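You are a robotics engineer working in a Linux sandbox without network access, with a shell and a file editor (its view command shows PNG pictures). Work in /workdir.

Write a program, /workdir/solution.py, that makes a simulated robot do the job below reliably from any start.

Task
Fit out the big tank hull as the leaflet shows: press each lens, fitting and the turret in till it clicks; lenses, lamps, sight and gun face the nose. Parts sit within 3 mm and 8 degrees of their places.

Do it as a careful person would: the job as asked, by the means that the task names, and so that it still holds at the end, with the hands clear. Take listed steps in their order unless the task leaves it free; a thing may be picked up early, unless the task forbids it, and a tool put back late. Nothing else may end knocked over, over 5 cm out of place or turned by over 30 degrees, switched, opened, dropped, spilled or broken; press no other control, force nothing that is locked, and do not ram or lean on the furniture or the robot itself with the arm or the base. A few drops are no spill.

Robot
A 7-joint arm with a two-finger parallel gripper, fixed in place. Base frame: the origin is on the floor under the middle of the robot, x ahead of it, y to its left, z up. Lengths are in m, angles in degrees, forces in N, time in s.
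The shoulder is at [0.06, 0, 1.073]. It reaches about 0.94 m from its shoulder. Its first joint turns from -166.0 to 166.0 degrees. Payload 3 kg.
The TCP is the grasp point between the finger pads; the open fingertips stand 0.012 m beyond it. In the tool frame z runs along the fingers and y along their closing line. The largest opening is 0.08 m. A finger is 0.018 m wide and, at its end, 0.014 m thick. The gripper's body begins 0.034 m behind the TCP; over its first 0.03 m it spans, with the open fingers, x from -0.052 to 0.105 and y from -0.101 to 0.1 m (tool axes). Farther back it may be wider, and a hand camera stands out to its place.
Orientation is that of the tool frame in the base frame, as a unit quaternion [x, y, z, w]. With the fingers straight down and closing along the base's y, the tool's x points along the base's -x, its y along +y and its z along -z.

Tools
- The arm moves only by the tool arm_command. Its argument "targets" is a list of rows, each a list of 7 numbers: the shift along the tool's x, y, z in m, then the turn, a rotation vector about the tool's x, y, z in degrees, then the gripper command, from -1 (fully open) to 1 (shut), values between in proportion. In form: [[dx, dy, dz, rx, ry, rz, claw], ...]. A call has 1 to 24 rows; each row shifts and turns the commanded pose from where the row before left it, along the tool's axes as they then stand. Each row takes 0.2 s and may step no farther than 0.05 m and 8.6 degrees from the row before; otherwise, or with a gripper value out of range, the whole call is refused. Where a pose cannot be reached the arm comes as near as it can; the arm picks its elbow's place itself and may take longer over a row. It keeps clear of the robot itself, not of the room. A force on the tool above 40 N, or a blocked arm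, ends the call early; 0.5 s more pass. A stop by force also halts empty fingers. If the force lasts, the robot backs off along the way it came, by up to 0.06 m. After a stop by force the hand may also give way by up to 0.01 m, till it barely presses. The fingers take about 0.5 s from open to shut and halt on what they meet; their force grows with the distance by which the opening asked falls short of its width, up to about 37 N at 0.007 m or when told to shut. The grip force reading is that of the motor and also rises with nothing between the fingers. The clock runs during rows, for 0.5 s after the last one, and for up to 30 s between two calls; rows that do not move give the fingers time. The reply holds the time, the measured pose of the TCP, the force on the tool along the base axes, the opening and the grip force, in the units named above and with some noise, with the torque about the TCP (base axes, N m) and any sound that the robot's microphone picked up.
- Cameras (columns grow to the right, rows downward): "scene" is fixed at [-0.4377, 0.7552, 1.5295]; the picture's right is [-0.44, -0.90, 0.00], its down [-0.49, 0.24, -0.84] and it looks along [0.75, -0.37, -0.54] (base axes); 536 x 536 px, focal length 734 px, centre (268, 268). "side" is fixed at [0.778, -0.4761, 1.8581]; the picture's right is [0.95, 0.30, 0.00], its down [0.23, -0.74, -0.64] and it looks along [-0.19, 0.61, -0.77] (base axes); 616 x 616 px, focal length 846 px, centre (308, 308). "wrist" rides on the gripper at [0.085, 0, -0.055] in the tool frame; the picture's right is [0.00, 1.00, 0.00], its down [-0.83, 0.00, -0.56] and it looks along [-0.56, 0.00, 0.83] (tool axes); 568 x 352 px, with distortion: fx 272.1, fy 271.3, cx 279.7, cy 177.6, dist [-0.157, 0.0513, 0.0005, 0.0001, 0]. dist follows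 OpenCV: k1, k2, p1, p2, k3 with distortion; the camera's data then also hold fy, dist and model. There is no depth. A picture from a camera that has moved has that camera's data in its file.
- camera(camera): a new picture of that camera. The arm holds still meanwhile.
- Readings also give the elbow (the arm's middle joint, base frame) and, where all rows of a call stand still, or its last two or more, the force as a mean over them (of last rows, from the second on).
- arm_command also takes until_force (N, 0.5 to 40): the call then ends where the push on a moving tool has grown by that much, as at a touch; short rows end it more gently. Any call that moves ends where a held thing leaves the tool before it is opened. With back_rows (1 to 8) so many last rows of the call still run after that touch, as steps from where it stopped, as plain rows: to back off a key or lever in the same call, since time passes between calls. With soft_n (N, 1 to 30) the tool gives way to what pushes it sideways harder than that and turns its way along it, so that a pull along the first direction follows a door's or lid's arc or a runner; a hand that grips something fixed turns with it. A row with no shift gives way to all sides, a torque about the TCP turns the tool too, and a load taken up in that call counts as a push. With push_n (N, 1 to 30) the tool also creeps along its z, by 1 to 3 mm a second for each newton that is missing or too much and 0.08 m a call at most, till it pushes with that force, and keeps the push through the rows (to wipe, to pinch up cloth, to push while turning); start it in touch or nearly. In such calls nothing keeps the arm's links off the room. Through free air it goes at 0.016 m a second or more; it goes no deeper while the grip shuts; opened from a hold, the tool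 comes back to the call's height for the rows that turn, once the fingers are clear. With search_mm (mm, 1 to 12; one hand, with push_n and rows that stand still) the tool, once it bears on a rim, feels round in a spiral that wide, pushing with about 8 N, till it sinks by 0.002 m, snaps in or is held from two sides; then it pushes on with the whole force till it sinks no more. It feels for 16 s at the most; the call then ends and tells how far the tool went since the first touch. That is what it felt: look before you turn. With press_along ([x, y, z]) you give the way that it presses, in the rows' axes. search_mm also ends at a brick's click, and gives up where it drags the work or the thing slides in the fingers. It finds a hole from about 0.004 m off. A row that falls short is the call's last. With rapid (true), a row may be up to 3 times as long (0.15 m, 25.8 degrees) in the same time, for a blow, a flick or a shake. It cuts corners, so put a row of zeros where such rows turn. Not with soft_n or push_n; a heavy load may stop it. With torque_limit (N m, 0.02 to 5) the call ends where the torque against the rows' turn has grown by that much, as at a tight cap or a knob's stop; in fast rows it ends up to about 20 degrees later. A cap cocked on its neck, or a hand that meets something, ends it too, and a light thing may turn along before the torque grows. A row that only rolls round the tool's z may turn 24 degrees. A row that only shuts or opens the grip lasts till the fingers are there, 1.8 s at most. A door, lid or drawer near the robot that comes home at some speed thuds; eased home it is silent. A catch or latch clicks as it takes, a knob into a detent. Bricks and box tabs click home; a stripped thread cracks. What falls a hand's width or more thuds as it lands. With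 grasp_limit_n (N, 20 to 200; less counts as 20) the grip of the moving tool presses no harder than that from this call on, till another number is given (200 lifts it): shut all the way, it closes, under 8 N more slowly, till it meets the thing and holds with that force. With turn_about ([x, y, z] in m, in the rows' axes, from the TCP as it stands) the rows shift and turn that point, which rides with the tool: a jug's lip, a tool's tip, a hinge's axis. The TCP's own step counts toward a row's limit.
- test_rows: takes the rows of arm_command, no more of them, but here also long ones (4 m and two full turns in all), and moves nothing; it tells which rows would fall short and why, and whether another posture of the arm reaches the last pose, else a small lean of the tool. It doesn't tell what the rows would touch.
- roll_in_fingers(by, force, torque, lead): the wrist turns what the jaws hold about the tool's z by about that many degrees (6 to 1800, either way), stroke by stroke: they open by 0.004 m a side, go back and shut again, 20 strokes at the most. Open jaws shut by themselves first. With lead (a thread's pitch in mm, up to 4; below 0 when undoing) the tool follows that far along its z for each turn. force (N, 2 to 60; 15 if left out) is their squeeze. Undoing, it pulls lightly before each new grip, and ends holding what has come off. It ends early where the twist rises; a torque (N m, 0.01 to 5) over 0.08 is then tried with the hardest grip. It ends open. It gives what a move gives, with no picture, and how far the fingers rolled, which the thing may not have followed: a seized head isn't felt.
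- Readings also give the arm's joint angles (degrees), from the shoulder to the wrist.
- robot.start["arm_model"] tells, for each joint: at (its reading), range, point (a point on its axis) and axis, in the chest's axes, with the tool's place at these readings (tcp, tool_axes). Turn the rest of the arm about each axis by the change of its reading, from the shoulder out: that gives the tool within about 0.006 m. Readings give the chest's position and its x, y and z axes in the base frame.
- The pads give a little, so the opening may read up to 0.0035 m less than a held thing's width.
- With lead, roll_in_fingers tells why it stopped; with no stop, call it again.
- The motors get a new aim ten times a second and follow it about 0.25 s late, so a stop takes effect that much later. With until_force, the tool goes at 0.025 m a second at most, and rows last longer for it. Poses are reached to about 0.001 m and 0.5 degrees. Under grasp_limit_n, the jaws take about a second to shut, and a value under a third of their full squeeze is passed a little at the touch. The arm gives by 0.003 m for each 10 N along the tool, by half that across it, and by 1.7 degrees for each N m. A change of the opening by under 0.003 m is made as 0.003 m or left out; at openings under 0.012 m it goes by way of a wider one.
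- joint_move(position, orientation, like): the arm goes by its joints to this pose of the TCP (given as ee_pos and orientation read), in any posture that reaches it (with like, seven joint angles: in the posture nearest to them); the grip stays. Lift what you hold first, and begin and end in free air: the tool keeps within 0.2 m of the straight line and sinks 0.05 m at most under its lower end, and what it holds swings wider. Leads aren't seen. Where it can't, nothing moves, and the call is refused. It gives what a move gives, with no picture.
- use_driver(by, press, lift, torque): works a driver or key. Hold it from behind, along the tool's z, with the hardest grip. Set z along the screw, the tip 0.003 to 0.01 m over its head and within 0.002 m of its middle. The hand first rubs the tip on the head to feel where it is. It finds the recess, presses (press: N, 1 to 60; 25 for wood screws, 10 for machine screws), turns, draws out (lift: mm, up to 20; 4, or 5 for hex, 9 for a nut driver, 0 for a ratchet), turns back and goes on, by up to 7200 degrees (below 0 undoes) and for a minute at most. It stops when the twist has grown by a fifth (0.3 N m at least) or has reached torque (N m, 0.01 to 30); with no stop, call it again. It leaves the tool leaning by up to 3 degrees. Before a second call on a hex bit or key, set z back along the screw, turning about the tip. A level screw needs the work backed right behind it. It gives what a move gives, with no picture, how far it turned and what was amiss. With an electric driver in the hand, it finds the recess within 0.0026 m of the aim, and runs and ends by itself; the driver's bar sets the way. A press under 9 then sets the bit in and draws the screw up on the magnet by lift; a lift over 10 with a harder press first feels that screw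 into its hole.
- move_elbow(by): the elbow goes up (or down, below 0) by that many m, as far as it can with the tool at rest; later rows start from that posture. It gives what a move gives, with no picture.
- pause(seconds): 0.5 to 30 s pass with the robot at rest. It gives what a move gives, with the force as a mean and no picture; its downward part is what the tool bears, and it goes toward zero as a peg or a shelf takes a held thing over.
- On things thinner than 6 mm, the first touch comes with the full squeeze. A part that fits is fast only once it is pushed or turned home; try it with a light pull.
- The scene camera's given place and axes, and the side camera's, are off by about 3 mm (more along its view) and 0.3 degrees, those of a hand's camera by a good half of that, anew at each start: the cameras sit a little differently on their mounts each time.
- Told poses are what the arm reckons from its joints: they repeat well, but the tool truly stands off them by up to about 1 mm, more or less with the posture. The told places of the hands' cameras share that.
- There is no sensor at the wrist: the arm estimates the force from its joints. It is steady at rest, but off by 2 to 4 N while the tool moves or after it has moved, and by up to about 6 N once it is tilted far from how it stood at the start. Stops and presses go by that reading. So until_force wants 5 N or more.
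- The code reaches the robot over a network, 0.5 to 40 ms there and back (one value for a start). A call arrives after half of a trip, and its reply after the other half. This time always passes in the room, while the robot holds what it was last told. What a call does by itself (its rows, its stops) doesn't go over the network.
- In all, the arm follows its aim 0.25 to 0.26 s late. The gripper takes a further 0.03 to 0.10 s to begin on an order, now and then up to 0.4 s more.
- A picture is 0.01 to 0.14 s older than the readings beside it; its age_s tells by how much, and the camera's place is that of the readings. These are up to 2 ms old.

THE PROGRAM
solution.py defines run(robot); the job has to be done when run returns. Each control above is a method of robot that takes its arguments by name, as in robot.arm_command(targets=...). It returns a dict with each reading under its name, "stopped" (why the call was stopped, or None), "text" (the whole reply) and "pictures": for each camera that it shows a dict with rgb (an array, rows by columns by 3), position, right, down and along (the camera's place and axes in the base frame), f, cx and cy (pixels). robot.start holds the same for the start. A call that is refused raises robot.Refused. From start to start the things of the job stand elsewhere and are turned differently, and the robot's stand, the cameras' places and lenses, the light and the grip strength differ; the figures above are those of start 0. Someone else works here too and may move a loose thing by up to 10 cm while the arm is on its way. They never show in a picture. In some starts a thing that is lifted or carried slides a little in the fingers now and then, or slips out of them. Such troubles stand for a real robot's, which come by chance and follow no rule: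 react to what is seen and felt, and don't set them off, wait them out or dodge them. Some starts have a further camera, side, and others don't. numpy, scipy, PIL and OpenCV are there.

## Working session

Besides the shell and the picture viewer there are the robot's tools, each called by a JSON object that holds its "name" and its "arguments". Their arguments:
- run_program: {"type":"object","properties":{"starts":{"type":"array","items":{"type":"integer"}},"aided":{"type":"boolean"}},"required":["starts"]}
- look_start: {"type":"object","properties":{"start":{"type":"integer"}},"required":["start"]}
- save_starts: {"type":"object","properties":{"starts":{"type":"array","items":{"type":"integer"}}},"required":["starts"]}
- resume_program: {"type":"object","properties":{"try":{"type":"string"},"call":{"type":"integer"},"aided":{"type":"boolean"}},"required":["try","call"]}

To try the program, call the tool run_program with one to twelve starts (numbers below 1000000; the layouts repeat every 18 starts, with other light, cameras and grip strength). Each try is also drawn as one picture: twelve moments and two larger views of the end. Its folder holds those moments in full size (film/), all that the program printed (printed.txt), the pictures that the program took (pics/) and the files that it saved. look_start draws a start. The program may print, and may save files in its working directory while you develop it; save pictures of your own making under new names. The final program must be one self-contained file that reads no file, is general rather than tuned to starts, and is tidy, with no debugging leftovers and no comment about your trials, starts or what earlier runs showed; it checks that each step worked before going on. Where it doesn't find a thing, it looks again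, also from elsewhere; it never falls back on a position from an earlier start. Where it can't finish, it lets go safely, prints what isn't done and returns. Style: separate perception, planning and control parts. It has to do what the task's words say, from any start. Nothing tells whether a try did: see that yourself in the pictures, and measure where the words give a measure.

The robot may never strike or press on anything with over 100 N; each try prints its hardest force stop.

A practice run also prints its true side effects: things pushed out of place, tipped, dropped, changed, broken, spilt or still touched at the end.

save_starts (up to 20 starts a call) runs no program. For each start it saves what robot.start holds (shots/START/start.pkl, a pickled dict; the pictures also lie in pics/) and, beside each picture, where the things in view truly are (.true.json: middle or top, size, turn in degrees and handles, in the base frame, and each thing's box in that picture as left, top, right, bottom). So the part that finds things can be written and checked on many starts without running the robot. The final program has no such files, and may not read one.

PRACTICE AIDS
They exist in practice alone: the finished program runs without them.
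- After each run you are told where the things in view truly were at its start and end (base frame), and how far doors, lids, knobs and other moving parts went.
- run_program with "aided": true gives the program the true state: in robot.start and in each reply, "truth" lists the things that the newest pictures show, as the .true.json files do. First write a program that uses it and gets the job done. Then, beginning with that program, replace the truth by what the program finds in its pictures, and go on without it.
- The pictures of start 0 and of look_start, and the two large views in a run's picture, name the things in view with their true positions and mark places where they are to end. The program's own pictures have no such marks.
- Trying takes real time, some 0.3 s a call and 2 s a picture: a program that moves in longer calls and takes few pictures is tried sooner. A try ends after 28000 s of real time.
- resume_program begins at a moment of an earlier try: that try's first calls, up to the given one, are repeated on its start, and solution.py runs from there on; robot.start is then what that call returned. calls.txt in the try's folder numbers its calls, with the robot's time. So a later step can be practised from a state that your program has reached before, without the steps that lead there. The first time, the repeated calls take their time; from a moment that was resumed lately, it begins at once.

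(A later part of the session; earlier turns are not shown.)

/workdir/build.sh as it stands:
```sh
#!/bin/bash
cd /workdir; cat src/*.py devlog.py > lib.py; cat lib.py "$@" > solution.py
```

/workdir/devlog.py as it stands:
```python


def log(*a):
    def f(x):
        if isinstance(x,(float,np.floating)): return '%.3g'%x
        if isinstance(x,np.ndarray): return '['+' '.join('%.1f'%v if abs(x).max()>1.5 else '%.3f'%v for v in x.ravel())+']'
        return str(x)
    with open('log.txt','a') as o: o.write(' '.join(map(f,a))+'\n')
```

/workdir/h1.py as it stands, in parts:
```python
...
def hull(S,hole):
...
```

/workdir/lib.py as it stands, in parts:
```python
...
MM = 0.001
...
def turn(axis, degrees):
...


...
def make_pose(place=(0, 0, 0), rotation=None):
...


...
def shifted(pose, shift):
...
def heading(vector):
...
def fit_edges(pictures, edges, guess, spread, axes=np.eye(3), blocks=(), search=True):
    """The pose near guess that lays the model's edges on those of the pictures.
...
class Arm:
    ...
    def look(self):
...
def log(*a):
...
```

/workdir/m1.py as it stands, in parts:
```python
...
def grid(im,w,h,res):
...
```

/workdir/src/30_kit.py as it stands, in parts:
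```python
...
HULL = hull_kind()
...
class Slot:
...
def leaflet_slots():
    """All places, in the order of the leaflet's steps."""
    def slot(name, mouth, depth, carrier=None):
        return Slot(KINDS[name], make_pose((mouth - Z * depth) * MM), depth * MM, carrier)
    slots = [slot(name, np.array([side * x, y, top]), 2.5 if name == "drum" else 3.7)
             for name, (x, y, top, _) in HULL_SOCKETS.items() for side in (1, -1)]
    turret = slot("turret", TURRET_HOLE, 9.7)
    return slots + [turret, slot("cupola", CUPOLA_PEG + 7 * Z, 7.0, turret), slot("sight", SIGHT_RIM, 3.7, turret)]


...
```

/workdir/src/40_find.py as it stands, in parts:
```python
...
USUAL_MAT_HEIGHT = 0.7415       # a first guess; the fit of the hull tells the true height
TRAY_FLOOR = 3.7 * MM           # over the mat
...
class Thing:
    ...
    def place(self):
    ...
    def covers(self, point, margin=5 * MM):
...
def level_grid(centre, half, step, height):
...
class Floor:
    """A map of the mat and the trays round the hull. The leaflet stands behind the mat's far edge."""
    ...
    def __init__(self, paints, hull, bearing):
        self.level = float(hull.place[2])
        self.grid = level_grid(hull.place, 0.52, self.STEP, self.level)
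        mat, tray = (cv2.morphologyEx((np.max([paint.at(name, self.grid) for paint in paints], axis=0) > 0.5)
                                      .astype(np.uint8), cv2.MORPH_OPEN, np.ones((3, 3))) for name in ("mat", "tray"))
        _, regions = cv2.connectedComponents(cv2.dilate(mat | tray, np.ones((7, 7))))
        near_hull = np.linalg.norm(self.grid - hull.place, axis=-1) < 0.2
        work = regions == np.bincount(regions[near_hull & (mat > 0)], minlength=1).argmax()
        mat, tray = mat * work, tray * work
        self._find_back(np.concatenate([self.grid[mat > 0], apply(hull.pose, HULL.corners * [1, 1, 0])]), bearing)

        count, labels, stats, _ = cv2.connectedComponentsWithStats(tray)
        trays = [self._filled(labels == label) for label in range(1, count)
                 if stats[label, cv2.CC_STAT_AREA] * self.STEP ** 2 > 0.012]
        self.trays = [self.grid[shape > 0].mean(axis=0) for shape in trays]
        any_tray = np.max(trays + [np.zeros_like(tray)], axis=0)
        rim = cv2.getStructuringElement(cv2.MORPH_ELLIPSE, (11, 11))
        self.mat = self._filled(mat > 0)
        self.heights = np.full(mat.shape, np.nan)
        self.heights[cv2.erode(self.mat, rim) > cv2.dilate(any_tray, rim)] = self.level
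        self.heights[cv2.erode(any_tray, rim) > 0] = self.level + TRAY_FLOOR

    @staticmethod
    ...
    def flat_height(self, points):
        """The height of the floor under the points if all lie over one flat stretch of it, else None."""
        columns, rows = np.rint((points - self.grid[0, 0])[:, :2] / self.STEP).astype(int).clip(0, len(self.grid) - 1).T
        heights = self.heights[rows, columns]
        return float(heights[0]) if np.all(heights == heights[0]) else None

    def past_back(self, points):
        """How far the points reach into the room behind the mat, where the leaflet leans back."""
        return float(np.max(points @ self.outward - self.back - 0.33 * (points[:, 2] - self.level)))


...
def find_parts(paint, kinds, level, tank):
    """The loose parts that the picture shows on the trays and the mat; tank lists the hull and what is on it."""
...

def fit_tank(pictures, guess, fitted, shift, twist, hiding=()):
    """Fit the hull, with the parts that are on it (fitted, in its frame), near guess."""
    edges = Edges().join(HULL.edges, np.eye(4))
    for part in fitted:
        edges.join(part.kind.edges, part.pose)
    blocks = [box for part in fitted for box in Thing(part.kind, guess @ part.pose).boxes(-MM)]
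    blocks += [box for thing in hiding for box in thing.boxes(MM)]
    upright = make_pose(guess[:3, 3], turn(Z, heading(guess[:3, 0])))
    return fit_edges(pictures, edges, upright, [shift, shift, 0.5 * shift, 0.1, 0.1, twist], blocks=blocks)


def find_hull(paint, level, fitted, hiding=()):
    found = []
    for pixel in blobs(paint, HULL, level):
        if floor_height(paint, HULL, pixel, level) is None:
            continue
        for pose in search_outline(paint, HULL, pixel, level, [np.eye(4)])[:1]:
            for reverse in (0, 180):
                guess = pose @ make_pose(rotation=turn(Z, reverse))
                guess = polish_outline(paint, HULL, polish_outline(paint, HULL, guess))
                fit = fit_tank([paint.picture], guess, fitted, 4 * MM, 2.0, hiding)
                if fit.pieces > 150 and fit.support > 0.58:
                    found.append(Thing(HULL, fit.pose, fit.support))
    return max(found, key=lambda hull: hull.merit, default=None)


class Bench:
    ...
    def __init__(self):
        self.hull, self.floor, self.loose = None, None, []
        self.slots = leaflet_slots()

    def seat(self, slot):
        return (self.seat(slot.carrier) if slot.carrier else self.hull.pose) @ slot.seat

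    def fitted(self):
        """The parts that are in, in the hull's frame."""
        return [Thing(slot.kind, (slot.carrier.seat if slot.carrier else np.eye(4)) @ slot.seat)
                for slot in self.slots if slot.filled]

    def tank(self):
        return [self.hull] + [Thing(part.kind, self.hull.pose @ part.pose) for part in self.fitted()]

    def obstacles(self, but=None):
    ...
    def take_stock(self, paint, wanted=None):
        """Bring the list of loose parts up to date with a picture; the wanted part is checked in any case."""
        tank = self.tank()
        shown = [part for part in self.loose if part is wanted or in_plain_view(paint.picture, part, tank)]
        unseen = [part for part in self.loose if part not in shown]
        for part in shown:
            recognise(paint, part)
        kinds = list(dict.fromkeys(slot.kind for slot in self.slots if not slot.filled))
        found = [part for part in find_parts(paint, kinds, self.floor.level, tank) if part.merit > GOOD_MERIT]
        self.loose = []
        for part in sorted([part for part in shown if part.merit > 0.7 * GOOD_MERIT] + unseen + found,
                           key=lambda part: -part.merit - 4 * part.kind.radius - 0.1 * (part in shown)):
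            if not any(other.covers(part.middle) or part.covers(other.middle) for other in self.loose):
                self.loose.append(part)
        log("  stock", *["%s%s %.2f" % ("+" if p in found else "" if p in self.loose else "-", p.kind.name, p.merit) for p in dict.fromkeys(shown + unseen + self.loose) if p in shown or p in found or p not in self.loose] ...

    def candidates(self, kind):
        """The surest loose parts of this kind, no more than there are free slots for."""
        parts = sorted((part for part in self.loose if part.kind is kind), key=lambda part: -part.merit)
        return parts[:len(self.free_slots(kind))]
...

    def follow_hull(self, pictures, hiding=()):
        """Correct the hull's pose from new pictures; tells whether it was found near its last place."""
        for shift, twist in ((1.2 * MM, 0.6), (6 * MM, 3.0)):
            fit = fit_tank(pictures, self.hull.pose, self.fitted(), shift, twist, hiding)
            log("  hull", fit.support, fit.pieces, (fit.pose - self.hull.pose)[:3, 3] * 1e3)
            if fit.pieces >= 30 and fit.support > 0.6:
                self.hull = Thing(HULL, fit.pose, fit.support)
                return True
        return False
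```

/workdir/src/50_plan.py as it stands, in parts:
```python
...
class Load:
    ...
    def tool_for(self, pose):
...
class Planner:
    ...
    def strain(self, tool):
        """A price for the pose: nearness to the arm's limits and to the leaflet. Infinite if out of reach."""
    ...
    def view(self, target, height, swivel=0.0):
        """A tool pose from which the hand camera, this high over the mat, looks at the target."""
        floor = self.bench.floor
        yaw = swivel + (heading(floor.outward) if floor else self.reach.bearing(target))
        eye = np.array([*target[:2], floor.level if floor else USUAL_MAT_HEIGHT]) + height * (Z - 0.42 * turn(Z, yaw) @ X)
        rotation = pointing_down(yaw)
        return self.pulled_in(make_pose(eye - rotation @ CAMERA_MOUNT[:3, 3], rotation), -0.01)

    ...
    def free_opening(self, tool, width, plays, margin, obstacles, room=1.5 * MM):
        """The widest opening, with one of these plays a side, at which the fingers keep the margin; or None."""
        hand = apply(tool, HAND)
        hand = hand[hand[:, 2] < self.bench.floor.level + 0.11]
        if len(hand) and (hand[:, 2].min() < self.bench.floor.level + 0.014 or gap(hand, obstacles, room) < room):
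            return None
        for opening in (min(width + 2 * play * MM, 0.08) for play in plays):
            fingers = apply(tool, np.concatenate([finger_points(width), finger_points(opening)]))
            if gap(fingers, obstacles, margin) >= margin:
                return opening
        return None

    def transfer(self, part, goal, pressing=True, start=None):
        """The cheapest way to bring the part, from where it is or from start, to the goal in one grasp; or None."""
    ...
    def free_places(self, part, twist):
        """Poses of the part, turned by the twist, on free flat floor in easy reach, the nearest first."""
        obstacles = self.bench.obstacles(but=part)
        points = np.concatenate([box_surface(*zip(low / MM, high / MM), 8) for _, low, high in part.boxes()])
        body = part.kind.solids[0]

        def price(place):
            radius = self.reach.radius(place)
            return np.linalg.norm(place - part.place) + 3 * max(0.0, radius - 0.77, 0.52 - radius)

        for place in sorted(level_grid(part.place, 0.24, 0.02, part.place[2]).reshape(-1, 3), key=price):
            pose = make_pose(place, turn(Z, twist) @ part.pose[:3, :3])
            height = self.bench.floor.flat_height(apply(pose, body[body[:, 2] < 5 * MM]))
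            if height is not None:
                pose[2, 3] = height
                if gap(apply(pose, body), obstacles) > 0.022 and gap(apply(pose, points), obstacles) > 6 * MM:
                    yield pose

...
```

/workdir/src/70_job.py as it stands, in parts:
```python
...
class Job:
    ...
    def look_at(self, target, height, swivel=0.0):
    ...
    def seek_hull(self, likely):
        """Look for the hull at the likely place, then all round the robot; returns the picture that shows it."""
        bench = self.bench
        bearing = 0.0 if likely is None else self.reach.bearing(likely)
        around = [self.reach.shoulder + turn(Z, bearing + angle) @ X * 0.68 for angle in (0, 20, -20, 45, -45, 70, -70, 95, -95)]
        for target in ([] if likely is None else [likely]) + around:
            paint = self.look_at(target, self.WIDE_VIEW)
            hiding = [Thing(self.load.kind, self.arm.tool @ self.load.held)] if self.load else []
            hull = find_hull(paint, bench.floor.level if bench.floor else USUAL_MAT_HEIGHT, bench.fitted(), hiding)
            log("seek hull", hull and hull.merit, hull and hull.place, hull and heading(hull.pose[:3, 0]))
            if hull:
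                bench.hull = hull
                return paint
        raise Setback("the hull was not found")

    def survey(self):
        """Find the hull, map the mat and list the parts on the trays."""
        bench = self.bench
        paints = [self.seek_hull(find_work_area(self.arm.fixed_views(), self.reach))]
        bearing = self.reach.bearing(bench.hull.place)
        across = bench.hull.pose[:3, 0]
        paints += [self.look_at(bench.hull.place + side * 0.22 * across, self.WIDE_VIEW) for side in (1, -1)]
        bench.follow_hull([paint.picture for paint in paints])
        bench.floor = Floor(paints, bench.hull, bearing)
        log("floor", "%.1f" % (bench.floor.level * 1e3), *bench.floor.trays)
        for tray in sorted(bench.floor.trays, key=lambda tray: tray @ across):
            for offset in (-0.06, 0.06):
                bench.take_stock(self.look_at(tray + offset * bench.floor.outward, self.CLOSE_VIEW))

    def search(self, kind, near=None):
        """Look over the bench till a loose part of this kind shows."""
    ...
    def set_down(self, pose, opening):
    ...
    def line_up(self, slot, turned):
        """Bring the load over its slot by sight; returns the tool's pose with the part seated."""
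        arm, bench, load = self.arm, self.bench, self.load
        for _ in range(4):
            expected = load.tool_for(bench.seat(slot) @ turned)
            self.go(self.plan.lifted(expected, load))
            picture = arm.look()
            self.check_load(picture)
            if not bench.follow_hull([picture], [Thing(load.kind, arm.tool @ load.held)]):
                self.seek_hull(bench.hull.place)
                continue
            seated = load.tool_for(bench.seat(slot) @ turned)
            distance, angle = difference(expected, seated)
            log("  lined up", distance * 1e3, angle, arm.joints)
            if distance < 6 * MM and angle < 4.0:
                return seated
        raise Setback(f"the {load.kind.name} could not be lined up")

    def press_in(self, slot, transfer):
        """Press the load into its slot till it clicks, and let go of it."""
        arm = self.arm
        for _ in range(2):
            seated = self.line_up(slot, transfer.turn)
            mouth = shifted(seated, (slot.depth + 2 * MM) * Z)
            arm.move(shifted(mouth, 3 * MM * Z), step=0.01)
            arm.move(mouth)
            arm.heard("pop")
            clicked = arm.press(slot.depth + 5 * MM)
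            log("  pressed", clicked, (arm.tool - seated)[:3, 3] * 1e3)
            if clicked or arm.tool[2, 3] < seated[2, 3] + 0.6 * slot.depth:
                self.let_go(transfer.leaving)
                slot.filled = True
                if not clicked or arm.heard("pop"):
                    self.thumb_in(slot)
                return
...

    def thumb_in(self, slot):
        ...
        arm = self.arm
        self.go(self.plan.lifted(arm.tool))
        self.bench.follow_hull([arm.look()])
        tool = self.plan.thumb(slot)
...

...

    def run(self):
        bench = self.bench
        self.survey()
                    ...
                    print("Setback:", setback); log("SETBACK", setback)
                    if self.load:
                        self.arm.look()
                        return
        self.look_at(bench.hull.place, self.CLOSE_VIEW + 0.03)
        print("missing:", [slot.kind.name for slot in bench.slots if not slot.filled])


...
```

View /workdir/start0/pics/000_side.png

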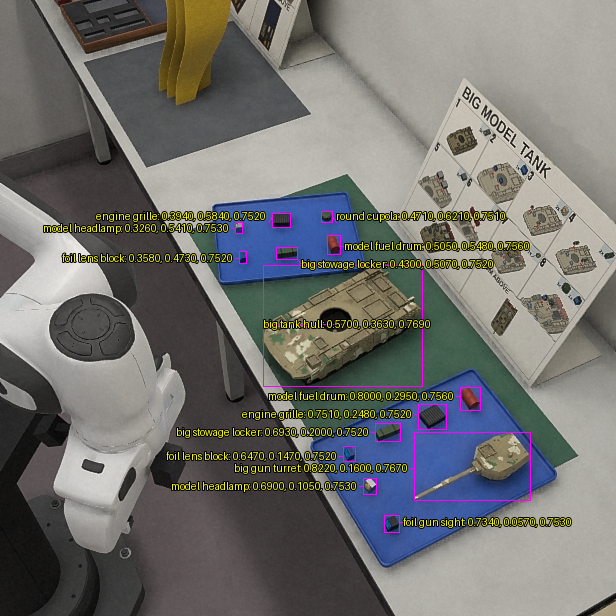

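```bash
cd /workdir; python3 - <<'EOF'
import re
p='src/40_find.py'; s=open(p).read()
s=s.replace('''        self.level = float(hull.place[2])
        self.grid = level_grid(hull.place, 0.52, self.STEP, self.level)
''','''        self.grid = level_grid(hull.place, 0.52, self.STEP, hull.place[2])
''')
s=s.replace('''        self.heights[cv2.erode(self.mat, rim) > cv2.dilate(any_tray, rim)] = self.level
        self.heights[cv2.erode(any_tray, rim) > 0] = self.level + TRAY_FLOOR
''','''        self.heights[cv2.erode(self.mat, rim) > cv2.dilate(any_tray, rim)] = 0.0
        self.heights[cv2.erode(any_tray, rim) > 0] = TRAY_FLOOR
''')
s=s.replace('''"""The height of the floor under the points if all lie over one flat stretch of it, else None."""''','''"""How far the floor under the points is over the mat, if it is one flat stretch; else None."""''')
s=s.replace('''0.33 * (points[:, 2] - self.level)))''','''0.33 * (points[:, 2] - self.grid[0, 0, 2])))''')
s=s.replace('''        self.slots = leaflet_slots()

    def seat''','''        self.slots = leaflet_slots()
        self.level, self.level_readings = USUAL_MAT_HEIGHT, []

    def note_level(self, height):
        """Take one more reading of the mat's height into account."""
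        self.level_readings.append(height)
        change = float(np.median(self.level_readings)) - self.level
        self.level += change
        for part in self.loose:
            part.pose = shifted(part.pose, change * Z)

    def seat''')
s=s.replace("find_parts(paint, kinds, self.floor.level, tank)","find_parts(paint, kinds, self.level, tank)")
s=s.replace('''    def follow_hull(self, pictures, hiding=()):
        """Correct the hull's pose from new pictures; tells whether it was found near its last place."""
        for shift, twist in ((1.2 * MM, 0.6), (6 * MM, 3.0)):
            fit = fit_tank(pictures, self.hull.pose, self.fitted(), shift, twist, hiding)
            log("  hull", fit.support, fit.pieces, (fit.pose - self.hull.pose)[:3, 3] * 1e3)
            if fit.pieces >= 30 and fit.support > 0.6:
                self.hull = Thing(HULL, fit.pose, fit.support)
                return True
''','''    def follow_hull(self, picture, hiding=()):
        """Correct the hull's pose from a close picture; tells whether it was found near its last place."""
        for shift, twist in ((1.2 * MM, 0.6), (6 * MM, 3.0))[0 if self.level_readings else 1:]:
            fit = fit_tank(picture, self.hull.pose, self.fitted(), shift, twist, hiding)
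            log("  hull", fit.support, fit.pieces, (fit.pose - self.hull.pose)[:3, 3] * 1e3, "z %.1f" % (fit.pose[2, 3] * 1e3))
            if fit.pieces >= 30 and fit.support > 0.6:
                self.hull = Thing(HULL, fit.pose, fit.support)
                self.note_level(fit.pose[2, 3])
                return True
''')
s=s.replace("def fit_tank(pictures, guess","def fit_tank(picture, guess").replace("return fit_edges(pictures, edges, upright","return fit_edges([picture], edges, upright").replace("fit_tank([paint.picture], guess","fit_tank(paint.picture, guess")
# keep the identity of a known part when it is found anew at the same place
s=s.replace('''            if not any(other.covers(part.middle) or part.covers(other.middle) for other in self.loose):
                self.loose.append(part)
''','''            if not any(other.covers(part.middle) or part.covers(other.middle) for other in self.loose):
                self.loose.append(part)
        for part in found:
            if part in self.loose and wanted and wanted not in self.loose and part.kind is wanted.kind and part.covers(wanted.middle):
                wanted.pose, wanted.merit = part.pose, part.merit
                self.loose[self.loose.index(part)] = wanted
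''')
open(p,'w').write(s)

p='src/50_plan.py'; s=open(p).read()
s=s.replace("floor.level if floor else USUAL_MAT_HEIGHT","self.bench.level").replace("self.bench.floor.level","self.bench.level")
s=s.replace("pose[2, 3] = height\n","pose[2, 3] = self.bench.level + height\n")
open(p,'w').write(s)

p='src/30_kit.py'; s=open(p).read()
s=s.replace('2.5 if name == "drum" else 3.7','3.3 if name == "drum" else 3.7')
open(p,'w').write(s)

p='src/70_job.py'; s=open(p).read()
s=s.replace("bench.floor.level if bench.floor else USUAL_MAT_HEIGHT","bench.level")
s=s.replace('''        paints += [self.look_at(bench.hull.place + side * 0.22 * across, self.WIDE_VIEW) for side in (1, -1)]
        bench.follow_hull([paint.picture for paint in paints])
        bench.floor = Floor(paints, bench.hull, bearing)
        log("floor", "%.1f" % (bench.floor.level * 1e3), *bench.floor.trays)
''','''        paints += [self.look_at(bench.hull.place + side * 0.22 * across, self.WIDE_VIEW) for side in (1, -1)]
        bench.floor = Floor(paints, bench.hull, bearing)
        for offset in (-0.04, 0.0, 0.04):
            bench.follow_hull(self.look_at(bench.hull.place + offset * bench.floor.outward, self.CLOSE_VIEW).picture)
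        log("floor", "%.1f" % (bench.level * 1e3), *bench.floor.trays)
''')
s=s.replace("bench.follow_hull([picture], [Thing","bench.follow_hull(picture, [Thing").replace("self.bench.follow_hull([arm.look()])","self.bench.follow_hull(arm.look())")
s=s.replace('''        for _ in range(2):
            seated = self.line_up(slot, transfer.turn)
            mouth = shifted(seated, (slot.depth + 2 * MM) * Z)
''','''        for offset in (0.0, 2.2 * MM, -2.2 * MM):
            seated = self.line_up(slot, transfer.turn)
            mouth = shifted(seated, (slot.depth + 2 * MM) * Z + offset * np.cross(seated[:3, 1], Z))
''')
s=s.replace('''                    if self.load:
                        self.arm.look()
                        return
''','''                    if self.load:
                        self.arm.look()
                        self.recover()
''')
s=s.replace('''    def run(self):
        bench''','''    def recover(self):
        """Empty the hand: put the load down on a free place, or note that it is gone."""
        arm, load = self.arm, self.load
        part = Thing(load.kind, arm.tool @ load.held)
        if arm.opening < load.width - 3 * MM:
            self.load = None
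            log("LOST at", part.place * 1e3)
            self.search(load.kind, part.place)
            return
        part.pose = make_pose(part.place, turn(Z, heading(part.pose[:3, 0])))
        for pose in self.plan.free_places(part, 0):
            tool = load.tool_for(pose)
            if np.isfinite(self.plan.strain(tool)) and self.plan.free_opening(tool, load.width, (3,), MM, self.bench.obstacles()):
                self.set_down(pose, load.width + 6 * MM)
                return

    def run(self):
        bench''')
open(p,'w').write(s)
EOF
grep -n "floor.level\|\.level" src/*.py | head -30; ./build.sh; python3 -c "import solution"
```

```text
src/40_find.py:249:        self.level, self.level_readings = USUAL_MAT_HEIGHT, []
src/40_find.py:253:        self.level_readings.append(height)
src/40_find.py:254:        change = float(np.median(self.level_readings)) - self.level
src/40_find.py:255:        self.level += change
src/40_find.py:285:        found = [part for part in find_parts(paint, kinds, self.level, tank) if part.merit > GOOD_MERIT]
src/40_find.py:307:        for shift, twist in ((1.2 * MM, 0.6), (6 * MM, 3.0))[0 if self.level_readings else 1:]:
src/50_plan.py:157:        eye = np.array([*target[:2], self.bench.level]) + height * (Z - 0.42 * turn(Z, yaw) @ X)
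src/50_plan.py:185:        hand = hand[hand[:, 2] < self.bench.level + 0.11]
src/50_plan.py:186:        if len(hand) and (hand[:, 2].min() < self.bench.level + 0.014 or gap(hand, obstacles, room) < room):
src/50_plan.py:244:                pose[2, 3] = self.bench.level + height
src/70_job.py:40:            hull = find_hull(paint, bench.level, bench.fitted(), hiding)
src/70_job.py:57:        log("floor", "%.1f" % (bench.level * 1e3), *bench.floor.trays)
```

{"name": "run_program", "arguments": {"starts": [55,56,57,59,60,62,63,66,67,68,69,70]}}

```text
start 55: the program ran to its end; ended at 1649 s after 884 calls; force stops 0; side effects: none; picture: runs/017_start55/film.png
truly, at the start (base frame, m): big tank hull middle [0.606, 0.281, 0.769], turned 131.0 degrees; foil lens block middle [0.457, 0.378, 0.752], turned -45.0 degrees; foil lens block middle [0.647, 0.105, 0.752], turned -48.0 degrees; model headlamp middle [0.408, 0.434, 0.753], turned -57.0 degrees; model headlamp middle [0.691, 0.065, 0.753], turned -32.0 degrees; big stowage locker middle [0.517, 0.431, 0.752], turned -46.0 degrees; big stowage locker middle [0.69, 0.161, 0.752], turned -46.0 degrees; engine grille middle [0.461, 0.495, 0.752], turned -54.0 degrees; engine grille middle [0.746, 0.211, 0.752], turned -38.0 degrees; model fuel drum middle [0.578, 0.491, 0.756], turned -43.0 degrees; model fuel drum middle [0.792, 0.26, 0.756], turned -47.0 degrees; big gun turret middle [0.82, 0.127, 0.767], turned -42.0 degrees; foil gun sight middle [0.738, 0.02, 0.753], turned -47.0 degrees; round cupola middle [0.525, 0.551, 0.751], turned -49.0 degrees; blue kitting tray middle [0.491, 0.468, 0.747], turned -49.0 degrees
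truly, at the end (base frame, m): big tank hull middle [0.607, 0.281, 0.769], turned 131.0 degrees; foil lens block middle [0.634, 0.339, 0.802], turned 131.0 degrees; foil lens block middle [0.668, 0.3, 0.8], turned 131.0 degrees; model headlamp middle [0.642, 0.372, 0.8], turned 130.0 degrees; model headlamp middle [0.702, 0.303, 0.8], turned 131.0 degrees; big stowage locker middle [0.575, 0.321, 0.801], turned -49.0 degrees; big stowage locker middle [0.641, 0.245, 0.801], turned -49.0 degrees; engine grille middle [0.549, 0.26, 0.8], turned -49.0 degrees; engine grille middle [0.577, 0.227, 0.8], turned -49.0 degrees; model fuel drum middle [0.515, 0.23, 0.797], turned 131.0 degrees; model fuel drum middle [0.543, 0.198, 0.797], turned -49.0 degrees; big gun turret middle [0.651, 0.319, 0.804], turned 130.0 degrees; foil gun sight middle [0.629, 0.286, 0.827], turned 130.0 degrees; round cupola middle [0.596, 0.287, 0.825], turned -79.0 degrees; blue kitting tray middle [0.765, 0.14, 0.747], turned -42.0 degrees; blue kitting tray middle [0.491, 0.468, 0.747], turned -49.0 degrees
Setback: a move was stopped: stopped in row 2: the held thing left the tool; the commanded pose is now the measured one
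Setback: no loose lens was found
Setback: no loose lens was found
Setback: no loose lens was found
Setback: no loose lens was found
Setback: no loose lens was found
Setback: no loose lens was found
missing: ['lens']

start 56: the program ran to its end; ended at 339 s after 333 calls; force stops 0; side effects: none; picture: runs/017_start56/film.png
truly, at the start (base frame, m): big tank hull middle [0.26, 0.604, 0.769], turned 10.0 degrees; foil lens block middle [0.07, 0.523, 0.752], turned 5.0 degrees; foil lens block middle [0.46, 0.489, 0.752], turned 0.0 degrees; model headlamp middle [-0.005, 0.521, 0.753], turned -7.0 degrees; model headlamp middle [0.52, 0.495, 0.753], turned 16.0 degrees; big stowage locker middle [0.069, 0.603, 0.752], turned 4.0 degrees; big stowage locker middle [0.448, 0.558, 0.752], turned 2.0 degrees; engine grille middle [-0.016, 0.601, 0.752], turned -4.0 degrees; engine grille middle [0.449, 0.634, 0.752], turned 10.0 degrees; model fuel drum middle [0.062, 0.688, 0.756], turned 7.0 degrees; model fuel drum middle [0.444, 0.701, 0.756], turned 1.0 degrees; big gun turret middle [0.562, 0.632, 0.767], turned 6.0 degrees; foil gun sight middle [0.585, 0.498, 0.753], turned 1.0 degrees; round cupola middle [-0.018, 0.686, 0.751], turned 1.0 degrees
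truly, at the end (base frame, m): big tank hull middle [0.26, 0.602, 0.769], turned 10.0 degrees; foil lens block middle [0.245, 0.54, 0.8], turned 10.0 degrees; foil lens block middle [0.296, 0.55, 0.8], turned 10.0 degrees; model headlamp middle [0.23, 0.509, 0.8], turned 10.0 degrees; model headlamp middle [0.321, 0.526, 0.8], turned 10.0 degrees; big stowage locker middle [0.211, 0.591, 0.801], turned 10.0 degrees; big stowage locker middle [0.31, 0.609, 0.801], turned 10.0 degrees; engine grille middle [0.228, 0.655, 0.8], turned 10.0 degrees; engine grille middle [0.271, 0.663, 0.8], turned 10.0 degrees; model fuel drum middle [0.221, 0.7, 0.797], turned 11.0 degrees; model fuel drum middle [0.262, 0.707, 0.797], turned 11.0 degrees; big gun turret middle [0.271, 0.545, 0.804], turned 11.0 degrees; foil gun sight middle [0.253, 0.581, 0.827], turned 10.0 degrees; round cupola middle [0.27, 0.608, 0.825], turned -30.0 degrees; leaflet middle [0.234, 0.857, 0.883], turned 2.0 degrees; blue kitting tray middle [0.024, 0.607, 0.747], turned 1.0 degrees
missing: []

start 57: the program ran to its end; ended at 329 s after 324 calls; force stops 0; side effects: none; picture: runs/017_start57/film.png
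truly, at the start (base frame, m): big tank hull middle [0.609, 0.222, 0.769], turned -47.0 degrees; foil lens block middle [0.364, 0.304, 0.752], turned -40.0 degrees; foil lens block middle [0.663, 0.001, 0.752], turned -43.0 degrees; model headlamp middle [0.31, 0.356, 0.753], turned -52.0 degrees; model headlamp middle [0.711, -0.035, 0.753], turned -27.0 degrees; big stowage locker middle [0.42, 0.361, 0.752], turned -41.0 degrees; big stowage locker middle [0.702, 0.06, 0.752], turned -41.0 degrees; engine grille middle [0.359, 0.42, 0.752], turned -49.0 degrees; engine grille middle [0.753, 0.115, 0.752], turned -33.0 degrees; model fuel drum middle [0.475, 0.425, 0.756], turned -38.0 degrees; model fuel drum middle [0.796, 0.168, 0.756], turned -42.0 degrees; big gun turret middle [0.835, 0.037, 0.767], turned -37.0 degrees; foil gun sight middle [0.762, -0.077, 0.753], turned -42.0 degrees; round cupola middle [0.418, 0.481, 0.751], turned -44.0 degrees
truly, at the end (base frame, m): big tank hull middle [0.609, 0.222, 0.769], turned -47.0 degrees; foil lens block middle [0.549, 0.202, 0.8], turned -47.0 degrees; foil lens block middle [0.585, 0.164, 0.8], turned -46.0 degrees; model headlamp middle [0.515, 0.197, 0.8], turned -47.0 degrees; model headlamp middle [0.578, 0.13, 0.8], turned -47.0 degrees; big stowage locker middle [0.573, 0.258, 0.801], turned -47.0 degrees; big stowage locker middle [0.642, 0.184, 0.801], turned -47.0 degrees; engine grille middle [0.636, 0.278, 0.8], turned -47.0 degrees; engine grille middle [0.667, 0.246, 0.8], turned -47.0 degrees; model fuel drum middle [0.67, 0.308, 0.797], turned -47.0 degrees; model fuel drum middle [0.699, 0.278, 0.797], turned -47.0 degrees; big gun turret middle [0.568, 0.182, 0.804], turned -46.0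 degrees; foil gun sight middle [0.587, 0.217, 0.827], turned -47.0 degrees; round cupola middle [0.62, 0.218, 0.825], turned -62.0 degrees; leaflet middle [0.773, 0.438, 0.883], turned -42.0 degrees; blue kitting tray middle [0.779, 0.046, 0.747], turned -37.0 degrees
missing: []

start 59: the program ran to its end; ended at 342 s after 334 calls; force stops 0; side effects: none; picture: runs/017_start59/film.png
truly, at the start (base frame, m): big tank hull middle [0.321, 0.624, 0.769], turned 5.0 degrees; foil lens block middle [0.163, 0.49, 0.752], turned 13.0 degrees; foil lens block middle [0.493, 0.509, 0.752], turned -13.0 degrees; model headlamp middle [0.089, 0.478, 0.753], turned 1.0 degrees; model headlamp middle [0.553, 0.502, 0.753], turned 3.0 degrees; big stowage locker middle [0.15, 0.569, 0.752], turned 12.0 degrees; big stowage locker middle [0.496, 0.579, 0.752], turned -11.0 degrees; engine grille middle [0.066, 0.555, 0.752], turned 4.0 degrees; engine grille middle [0.513, 0.653, 0.752], turned -3.0 degrees; model fuel drum middle [0.131, 0.652, 0.756], turned 15.0 degrees; model fuel drum middle [0.523, 0.72, 0.756], turned -12.0 degrees; big gun turret middle [0.623, 0.627, 0.767], turned -7.0 degrees; foil gun sight middle [0.617, 0.491, 0.753], turned -12.0 degrees; round cupola middle [0.052, 0.639, 0.751], turned 9.0 degrees; blue kitting tray middle [0.104, 0.567, 0.747], turned 9.0 degrees
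truly, at the end (base frame, m): big tank hull middle [0.321, 0.623, 0.769], turned 5.0 degrees; foil lens block middle [0.3, 0.563, 0.8], turned 5.0 degrees; foil lens block middle [0.352, 0.567, 0.8], turned 5.0 degrees; model headlamp middle [0.283, 0.533, 0.8], turned 5.0 degrees; model headlamp middle [0.374, 0.541, 0.8], turned 5.0 degrees; big stowage locker middle [0.271, 0.616, 0.801], turned 5.0 degrees; big stowage locker middle [0.371, 0.625, 0.801], turned 5.0 degrees; engine grille middle [0.294, 0.679, 0.8], turned 5.0 degrees; engine grille middle [0.338, 0.683, 0.8], turned 5.0 degrees; model fuel drum middle [0.291, 0.724, 0.797], turned 5.0 degrees; model fuel drum middle [0.333, 0.727, 0.797], turned 5.0 degrees; big gun turret middle [0.326, 0.565, 0.804], turned 5.0 degrees; foil gun sight middle [0.312, 0.602, 0.827], turned 6.0 degrees; round cupola middle [0.332, 0.628, 0.825], turned -41.0 degrees; leaflet middle [0.297, 0.865, 0.883], turned 2.0 degrees; blue kitting tray middle [0.104, 0.567, 0.747], turned 9.0 degrees
Setback: a move was stopped: stopped in row 4: the held thing left the tool; the commanded pose is now the measured one
missing: []

start 60: the program ran to its end; ended at 333 s after 332 calls; force stops 0; side effects: none; picture: runs/017_start60/film.png
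truly, at the start (base frame, m): big tank hull middle [0.635, -0.21, 0.769], turned -79.0 degrees; foil lens block middle [0.591, 0.001, 0.752], turned -80.0 degrees; foil lens block middle [0.522, -0.379, 0.752], turned -97.0 degrees; model headlamp middle [0.583, 0.075, 0.753], turned -92.0 degrees; model headlamp middle [0.522, -0.439, 0.753], turned -81.0 degrees; big stowage locker middle [0.67, 0.009, 0.752], turned -81.0 degrees; big stowage locker middle [0.592, -0.375, 0.752], turned -95.0 degrees; engine grille middle [0.662, 0.094, 0.752], turned -89.0 degrees; engine grille middle [0.667, -0.384, 0.752], turned -87.0 degrees; model fuel drum middle [0.754, 0.023, 0.756], turned -78.0 degrees; model fuel drum middle [0.735, -0.387, 0.756], turned -96.0 degrees; big gun turret middle [0.653, -0.496, 0.767], turned -91.0 degrees; foil gun sight middle [0.518, -0.504, 0.753], turned -96.0 degrees; round cupola middle [0.746, 0.102, 0.751], turned -84.0 degrees; blue kitting tray middle [0.627, -0.446, 0.747], turned -91.0 degrees
truly, at the end (base frame, m): big tank hull middle [0.634, -0.21, 0.769], turned -79.0 degrees; foil lens block middle [0.572, -0.195, 0.8], turned -80.0 degrees; foil lens block middle [0.582, -0.246, 0.8], turned -80.0 degrees; model headlamp middle [0.541, -0.181, 0.8], turned -79.0 degrees; model headlamp middle [0.558, -0.271, 0.8], turned -80.0 degrees; big stowage locker middle [0.622, -0.161, 0.801], turned -79.0 degrees; big stowage locker middle [0.641, -0.26, 0.801], turned -79.0 degrees; engine grille middle [0.687, -0.178, 0.8], turned -79.0 degrees; engine grille middle [0.695, -0.221, 0.8], turned -79.0 degrees; model fuel drum middle [0.731, -0.17, 0.797], turned -79.0 degrees; model fuel drum middle [0.739, -0.211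, 0.797], turned -79.0 degrees; big gun turret middle [0.577, -0.221, 0.804], turned -79.0 degrees; foil gun sight middle [0.612, -0.203, 0.827], turned -80.0 degrees; round cupola middle [0.64, -0.22, 0.825], turned -124.0 degrees; blue kitting tray middle [0.627, -0.446, 0.747], turned -91.0 degrees; leaflet middle [0.921, -0.186, 0.883], turned -90.0 degrees
missing: []

start 62: the program ran to its end; ended at 334 s after 333 calls; force stops 0; side effects: none; picture: runs/017_start62/film.png
truly, at the start (base frame, m): big tank hull middle [0.505, 0.32, 0.769], turned -50.0 degrees; foil lens block middle [0.275, 0.4, 0.752], turned -56.0 degrees; foil lens block middle [0.567, 0.146, 0.752], turned -61.0 degrees; model headlamp middle [0.238, 0.465, 0.753], turned -68.0 degrees; model headlamp middle [0.601, 0.097, 0.753], turned -45.0 degrees; big stowage locker middle [0.345, 0.441, 0.752], turned -57.0 degrees; big stowage locker middle [0.622, 0.19, 0.752], turned -59.0 degrees; engine grille middle [0.302, 0.514, 0.752], turned -65.0 degrees; engine grille middle [0.688, 0.226, 0.752], turned -51.0 degrees; model fuel drum middle [0.416, 0.488, 0.756], turned -54.0 degrees; model fuel drum middle [0.744, 0.264, 0.756], turned -60.0 degrees; big gun turret middle [0.741, 0.127, 0.767], turned -55.0 degrees; foil gun sight middle [0.636, 0.042, 0.753], turned -60.0 degrees; round cupola middle [0.375, 0.557, 0.751], turned -60.0 degrees; blue kitting tray middle [0.69, 0.153, 0.747], turned -55.0 degrees; blue kitting tray middle [0.326, 0.482, 0.747], turned -60.0 degrees
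truly, at the end (base frame, m): big tank hull middle [0.505, 0.32, 0.769], turned -49.0 degrees; foil lens block middle [0.444, 0.302, 0.8], turned -49.0 degrees; foil lens block middle [0.478, 0.263, 0.8], turned -49.0 degrees; model headlamp middle [0.409, 0.299, 0.8], turned -49.0 degrees; model headlamp middle [0.469, 0.229, 0.8], turned -50.0 degrees; big stowage locker middle [0.47, 0.357, 0.801], turned -49.0 degrees; big stowage locker middle [0.536, 0.281, 0.801], turned -49.0 degrees; engine grille middle [0.534, 0.375, 0.8], turned -50.0 degrees; engine grille middle [0.563, 0.341, 0.8], turned -50.0 degrees; model fuel drum middle [0.569, 0.403, 0.797], turned -49.0 degrees; model fuel drum middle [0.597, 0.371, 0.797], turned -50.0 degrees; big gun turret middle [0.461, 0.282, 0.804], turned -49.0 degrees; foil gun sight middle [0.483, 0.316, 0.827], turned -49.0 degrees; round cupola middle [0.515, 0.315, 0.825], turned -69.0 degrees; leaflet middle [0.719, 0.5, 0.883], turned -42.0 degrees; blue kitting tray middle [0.326, 0.482, 0.747], turned -60.0 degrees
missing: []

start 63: the program ran to its end; ended at 348 s after 346 calls; force stops 0; side effects: none; picture: runs/017_start63/film.png
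truly, at the start (base frame, m): big tank hull middle [0.288, 0.658, 0.769], turned 11.0 degrees; foil lens block middle [0.096, 0.577, 0.752], turned 5.0 degrees; foil lens block middle [0.439, 0.545, 0.752], turned -12.0 degrees; model headlamp middle [0.021, 0.576, 0.753], turned -7.0 degrees; model headlamp middle [0.499, 0.539, 0.753], turned 4.0 degrees; big stowage locker middle [0.094, 0.657, 0.752], turned 4.0 degrees; big stowage locker middle [0.441, 0.615, 0.752], turned -10.0 degrees; engine grille middle [0.009, 0.656, 0.752], turned -4.0 degrees; engine grille middle [0.457, 0.689, 0.752], turned -2.0 degrees; model fuel drum middle [0.087, 0.742, 0.756], turned 7.0 degrees; model fuel drum middle [0.466, 0.757, 0.756], turned -11.0 degrees; big gun turret middle [0.567, 0.665, 0.767], turned -6.0 degrees; foil gun sight middle [0.564, 0.53, 0.753], turned -11.0 degrees; round cupola middle [0.007, 0.741, 0.751], turned 1.0 degrees
truly, at the end (base frame, m): big tank hull middle [0.288, 0.657, 0.769], turned 11.0 degrees; foil lens block middle [0.273, 0.596, 0.8], turned 11.0 degrees; foil lens block middle [0.324, 0.605, 0.8], turned 11.0 degrees; model headlamp middle [0.259, 0.564, 0.8], turned 11.0 degrees; model headlamp middle [0.349, 0.582, 0.8], turned 11.0 degrees; big stowage locker middle [0.239, 0.646, 0.801], turned 11.0 degrees; big stowage locker middle [0.337, 0.665, 0.801], turned 11.0 degrees; engine grille middle [0.255, 0.71, 0.8], turned 11.0 degrees; engine grille middle [0.298, 0.719, 0.8], turned 11.0 degrees; model fuel drum middle [0.248, 0.755, 0.797], turned 11.0 degrees; model fuel drum middle [0.289, 0.763, 0.797], turned 11.0 degrees; big gun turret middle [0.299, 0.601, 0.804], turned 11.0 degrees; foil gun sight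 middle [0.281, 0.636, 0.827], turned 11.0 degrees; round cupola middle [0.298, 0.664, 0.825], turned -39.0 degrees; leaflet middle [0.293, 0.904, 0.883], turned 0.0 degrees; blue kitting tray middle [0.515, 0.643, 0.747], turned -6.0 degrees
missing: []

start 66: the program ran to its end; ended at 338 s after 334 calls; force stops 0; side effects: none; picture: runs/017_start66/film.png
truly, at the start (base frame, m): big tank hull middle [0.612, 0.403, 0.769], turned -61.0 degrees; foil lens block middle [0.399, 0.435, 0.752], turned -33.0 degrees; foil lens block middle [0.65, 0.179, 0.752], turned -53.0 degrees; model headlamp middle [0.339, 0.48, 0.753], turned -45.0 degrees; model headlamp middle [0.691, 0.135, 0.753], turned -37.0 degrees; big stowage locker middle [0.447, 0.499, 0.752], turned -34.0 degrees; big stowage locker middle [0.697, 0.231, 0.752], turned -51.0 degrees; engine grille middle [0.379, 0.55, 0.752], turned -42.0 degrees; engine grille middle [0.757, 0.277, 0.752], turned -43.0 degrees; model fuel drum middle [0.494, 0.57, 0.756], turned -31.0 degrees; model fuel drum middle [0.808, 0.322, 0.756], turned -52.0 degrees; big gun turret middle [0.825, 0.186, 0.767], turned -47.0 degrees; foil gun sight middle [0.734, 0.086, 0.753], turned -52.0 degrees; round cupola middle [0.43, 0.618, 0.751], turned -37.0 degrees; blue kitting tray middle [0.414, 0.53, 0.747], turned -37.0 degrees
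truly, at the end (base frame, m): big tank hull middle [0.61, 0.402, 0.769], turned -60.0 degrees; foil lens block middle [0.546, 0.396, 0.8], turned -60.0 degrees; foil lens block middle [0.572, 0.351, 0.8], turned -60.0 degrees; model headlamp middle [0.512, 0.4, 0.8], turned -60.0 degrees; model headlamp middle [0.558, 0.32, 0.8], turned -61.0 degrees; big stowage locker middle [0.583, 0.445, 0.801], turned -60.0 degrees; big stowage locker middle [0.633, 0.358, 0.801], turned -60.0 degrees; engine grille middle [0.649, 0.45, 0.8], turned -60.0 degrees; engine grille middle [0.671, 0.412, 0.8], turned -60.0 degrees; model fuel drum middle [0.688, 0.472, 0.797], turned 120.0 degrees; model fuel drum middle [0.709, 0.435, 0.797], turned -60.0 degrees; big gun turret middle [0.56, 0.374, 0.804], turned -60.0 degrees; foil gun sight middle [0.587, 0.402, 0.827], turned -61.0 degrees; round cupola middle [0.619, 0.395, 0.825], turned -52.0 degrees; leaflet middle [0.796, 0.554, 0.883], turned -45.0 degrees; blue kitting tray middle [0.414, 0.53, 0.747], turned -37.0 degrees
missing: []

start 67: the program ran to its end; ended at 1634 s after 932 calls; force stops 0; side effects: none; picture: runs/017_start67/film.png
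truly, at the start (base frame, m): big tank hull middle [0.636, 0.348, 0.769], turned 124.0 degrees; foil lens block middle [0.406, 0.448, 0.752], turned -57.0 degrees; foil lens block middle [0.698, 0.172, 0.752], turned -66.0 degrees; model headlamp middle [0.37, 0.513, 0.753], turned -69.0 degrees; model headlamp middle [0.728, 0.12, 0.753], turned -50.0 degrees; big stowage locker middle [0.476, 0.487, 0.752], turned -58.0 degrees; big stowage locker middle [0.756, 0.211, 0.752], turned -64.0 degrees; engine grille middle [0.435, 0.561, 0.752], turned -66.0 degrees; engine grille middle [0.825, 0.242, 0.752], turned -56.0 degrees; model fuel drum middle [0.548, 0.533, 0.756], turned -55.0 degrees; model fuel drum middle [0.884, 0.275, 0.756], turned -65.0 degrees; big gun turret middle [0.87, 0.139, 0.767], turned -60.0 degrees; foil gun sight middle [0.758, 0.062, 0.753], turned -65.0 degrees; round cupola middle [0.509, 0.603, 0.751], turned -61.0 degrees; blue kitting tray middle [0.458, 0.529, 0.747], turned -61.0 degrees
truly, at the end (base frame, m): big tank hull middle [0.636, 0.349, 0.769], turned 124.0 degrees; foil lens block middle [0.669, 0.403, 0.802], turned 124.0 degrees; foil lens block middle [0.698, 0.36, 0.8], turned 125.0 degrees; model headlamp middle [0.681, 0.436, 0.8], turned 124.0 degrees; model headlamp middle [0.733, 0.36, 0.8], turned 124.0 degrees; big stowage locker middle [0.609, 0.392, 0.801], turned -56.0 degrees; big stowage locker middle [0.666, 0.309, 0.801], turned -56.0 degrees; engine grille middle [0.576, 0.335, 0.8], turned -56.0 degrees; engine grille middle [0.6, 0.298, 0.8], turned -56.0 degrees; model fuel drum middle [0.539, 0.308, 0.797], turned -56.0 degrees; model fuel drum middle [0.563, 0.274, 0.797], turned 123.0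 degrees; big gun turret middle [0.683, 0.382, 0.804], turned 125.0 degrees; foil gun sight middle [0.658, 0.351, 0.827], turned 124.0 degrees; round cupola middle [0.457, 0.607, 0.751], turned -43.0 degrees; leaflet middle [0.826, 0.543, 0.883], turned -45.0 degrees; blue kitting tray middle [0.46, 0.533, 0.747], turned -61.0 degrees
Setback: a move was stopped: stopped in row 3: the held thing left the tool; the commanded pose is now the measured one
Setback: no loose lens was found
Setback: no loose lens was found
Setback: no loose lens was found
Setback: no loose lens was found
Setback: no loose lens was found
Setback: no loose lens was found
Setback: the cupola was not where it had been
Setback: the cupola was not where it had been
Setback: the hand met something on its way to the cupola
Setback: the hand met something on its way to the cupola
Setback: the hand met something on its way to the cupola
Setback: the hand met something on its way to the cupola
Setback: the hand met something on its way to the cupola
Setback: the hand met something on its way to the cupola
missing: ['lens', 'cupola']

start 68: the program ran to its end; ended at 335 s after 333 calls; force stops 0; side effects: none; picture: runs/017_start68/film.png
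truly, at the start (base frame, m): big tank hull middle [0.633, 0.341, 0.769], turned -44.0 degrees; foil lens block middle [0.486, 0.441, 0.752], turned -26.0 degrees; foil lens block middle [0.675, 0.126, 0.752], turned -52.0 degrees; model headlamp middle [0.421, 0.478, 0.753], turned -38.0 degrees; model headlamp middle [0.717, 0.083, 0.753], turned -36.0 degrees; big stowage locker middle [0.526, 0.51, 0.752], turned -27.0 degrees; big stowage locker middle [0.722, 0.178, 0.752], turned -50.0 degrees; engine grille middle [0.452, 0.552, 0.752], turned -35.0 degrees; engine grille middle [0.782, 0.224, 0.752], turned -42.0 degrees; model fuel drum middle [0.564, 0.587, 0.756], turned -24.0 degrees; model fuel drum middle [0.832, 0.27, 0.756], turned -51.0 degrees; big gun turret middle [0.85, 0.135, 0.767], turned -46.0 degrees; foil gun sight middle [0.759, 0.034, 0.753], turned -51.0 degrees; round cupola middle [0.494, 0.626, 0.751], turned -30.0 degrees
truly, at the end (base frame, m): big tank hull middle [0.632, 0.34, 0.769], turned -44.0 degrees; foil lens block middle [0.573, 0.317, 0.8], turned -44.0 degrees; foil lens block middle [0.61, 0.28, 0.8], turned -44.0 degrees; model headlamp middle [0.539, 0.31, 0.8], turned -44.0 degrees; model headlamp middle [0.605, 0.246, 0.8], turned -44.0 degrees; big stowage locker middle [0.594, 0.374, 0.801], turned -44.0 degrees; big stowage locker middle [0.666, 0.304, 0.801], turned -44.0 degrees; engine grille middle [0.656, 0.397, 0.8], turned -44.0 degrees; engine grille middle [0.688, 0.366, 0.8], turned -44.0 degrees; model fuel drum middle [0.688, 0.429, 0.797], turned -44.0 degrees; model fuel drum middle [0.719, 0.399, 0.797], turned -44.0 degrees; big gun turret middle [0.592, 0.299, 0.804], turned -44.0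 degrees; foil gun sight middle [0.61, 0.334, 0.827], turned -44.0 degrees; round cupola middle [0.643, 0.336, 0.825], turned -32.0 degrees; blue kitting tray middle [0.489, 0.537, 0.747], turned -30.0 degrees; blue kitting tray middle [0.796, 0.152, 0.747], turned -46.0 degrees
missing: []

start 69: the program ran to its end; ended at 376 s after 339 calls; force stops 0; side effects: none; picture: runs/017_start69/film.png
truly, at the start (base frame, m): big tank hull middle [0.616, 0.327, 0.769], turned 136.0 degrees; foil lens block middle [0.457, 0.421, 0.752], turned -20.0 degrees; foil lens block middle [0.665, 0.169, 0.752], turned -47.0 degrees; model headlamp middle [0.388, 0.451, 0.753], turned -32.0 degrees; model headlamp middle [0.711, 0.13, 0.753], turned -31.0 degrees; big stowage locker middle [0.489, 0.494, 0.752], turned -21.0 degrees; big stowage locker middle [0.707, 0.226, 0.752], turned -45.0 degrees; engine grille middle [0.412, 0.528, 0.752], turned -29.0 degrees; engine grille middle [0.762, 0.277, 0.752], turned -37.0 degrees; model fuel drum middle [0.519, 0.574, 0.756], turned -18.0 degrees; model fuel drum middle [0.808, 0.328, 0.756], turned -46.0 degrees; big gun turret middle [0.838, 0.195, 0.767], turned -41.0 degrees; foil gun sight middle [0.758, 0.086, 0.753], turned -46.0 degrees; round cupola middle [0.446, 0.606, 0.751], turned -24.0 degrees
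truly, at the end (base frame, m): big tank hull middle [0.616, 0.327, 0.769], turned 135.0 degrees; foil lens block middle [0.638, 0.386, 0.8], turned 136.0 degrees; foil lens block middle [0.675, 0.35, 0.8], turned 135.0 degrees; model headlamp middle [0.644, 0.42, 0.8], turned 135.0 degrees; model headlamp middle [0.709, 0.356, 0.8], turned 135.0 degrees; big stowage locker middle [0.582, 0.363, 0.801], turned -45.0 degrees; big stowage locker middle [0.653, 0.293, 0.801], turned -45.0 degrees; engine grille middle [0.56, 0.301, 0.8], turned -44.0 degrees; engine grille middle [0.591, 0.27, 0.8], turned -45.0 degrees; model fuel drum middle [0.529, 0.268, 0.797], turned -45.0 degrees; model fuel drum middle [0.559, 0.239, 0.797], turned -44.0 degrees; big gun turret middle [0.657, 0.368, 0.804], turned 135.0 degrees; foil gun sight middle [0.638, 0.333, 0.827], turned 136.0 degrees; round cupola middle [0.605, 0.331, 0.825], turned -30.0 degrees; blue kitting tray middle [0.783, 0.207, 0.747], turned -41.0 degrees; blue kitting tray middle [0.45, 0.517, 0.747], turned -24.0 degrees
missing: []

start 70: the program ran to its end; ended at 331 s after 328 calls; force stops 0; side effects: none; picture: runs/017_start70/film.png
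truly, at the start (base frame, m): big tank hull middle [0.612, 0.26, 0.769], turned -46.0 degrees; foil lens block middle [0.455, 0.37, 0.752], turned -34.0 degrees; foil lens block middle [0.658, 0.0, 0.752], turned -47.0 degrees; model headlamp middle [0.396, 0.417, 0.753], turned -46.0 degrees; model headlamp middle [0.704, -0.039, 0.753], turned -31.0 degrees; big stowage locker middle [0.505, 0.433, 0.752], turned -35.0 degrees; big stowage locker middle [0.7, 0.056, 0.752], turned -45.0 degrees; engine grille middle [0.438, 0.486, 0.752], turned -43.0 degrees; engine grille middle [0.755, 0.108, 0.752], turned -37.0 degrees; model fuel drum middle [0.554, 0.503, 0.756], turned -32.0 degrees; model fuel drum middle [0.801, 0.158, 0.756], turned -46.0 degrees; big gun turret middle [0.831, 0.025, 0.767], turned -41.0 degrees; foil gun sight middle [0.751, -0.084, 0.753], turned -46.0 degrees; round cupola middle [0.491, 0.552, 0.751], turned -38.0 degrees; blue kitting tray middle [0.473, 0.465, 0.747], turned -38.0 degrees
truly, at the end (base frame, m): big tank hull middle [0.61, 0.258, 0.769], turned -46.0 degrees; foil lens block middle [0.551, 0.237, 0.8], turned -46.0 degrees; foil lens block middle [0.587, 0.199, 0.8], turned -46.0 degrees; model headlamp middle [0.516, 0.232, 0.8], turned -46.0 degrees; model headlamp middle [0.58, 0.165, 0.8], turned -46.0 degrees; big stowage locker middle [0.574, 0.293, 0.801], turned -46.0 degrees; big stowage locker middle [0.644, 0.22, 0.801], turned -46.0 degrees; engine grille middle [0.637, 0.314, 0.8], turned -46.0 degrees; engine grille middle [0.668, 0.282, 0.8], turned -47.0 degrees; model fuel drum middle [0.67, 0.345, 0.797], turned -46.0 degrees; model fuel drum middle [0.699, 0.314, 0.797], turned -46.0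 degrees; big gun turret middle [0.569, 0.218, 0.804], turned -47.0 degrees; foil gun sight middle [0.589, 0.253, 0.827], turned -46.0 degrees; round cupola middle [0.621, 0.253, 0.825], turned -32.0 degrees; leaflet middle [0.889, 0.306, 0.883], turned -46.0 degrees; blue kitting tray middle [0.473, 0.465, 0.747], turned -38.0 degrees
missing: []
```

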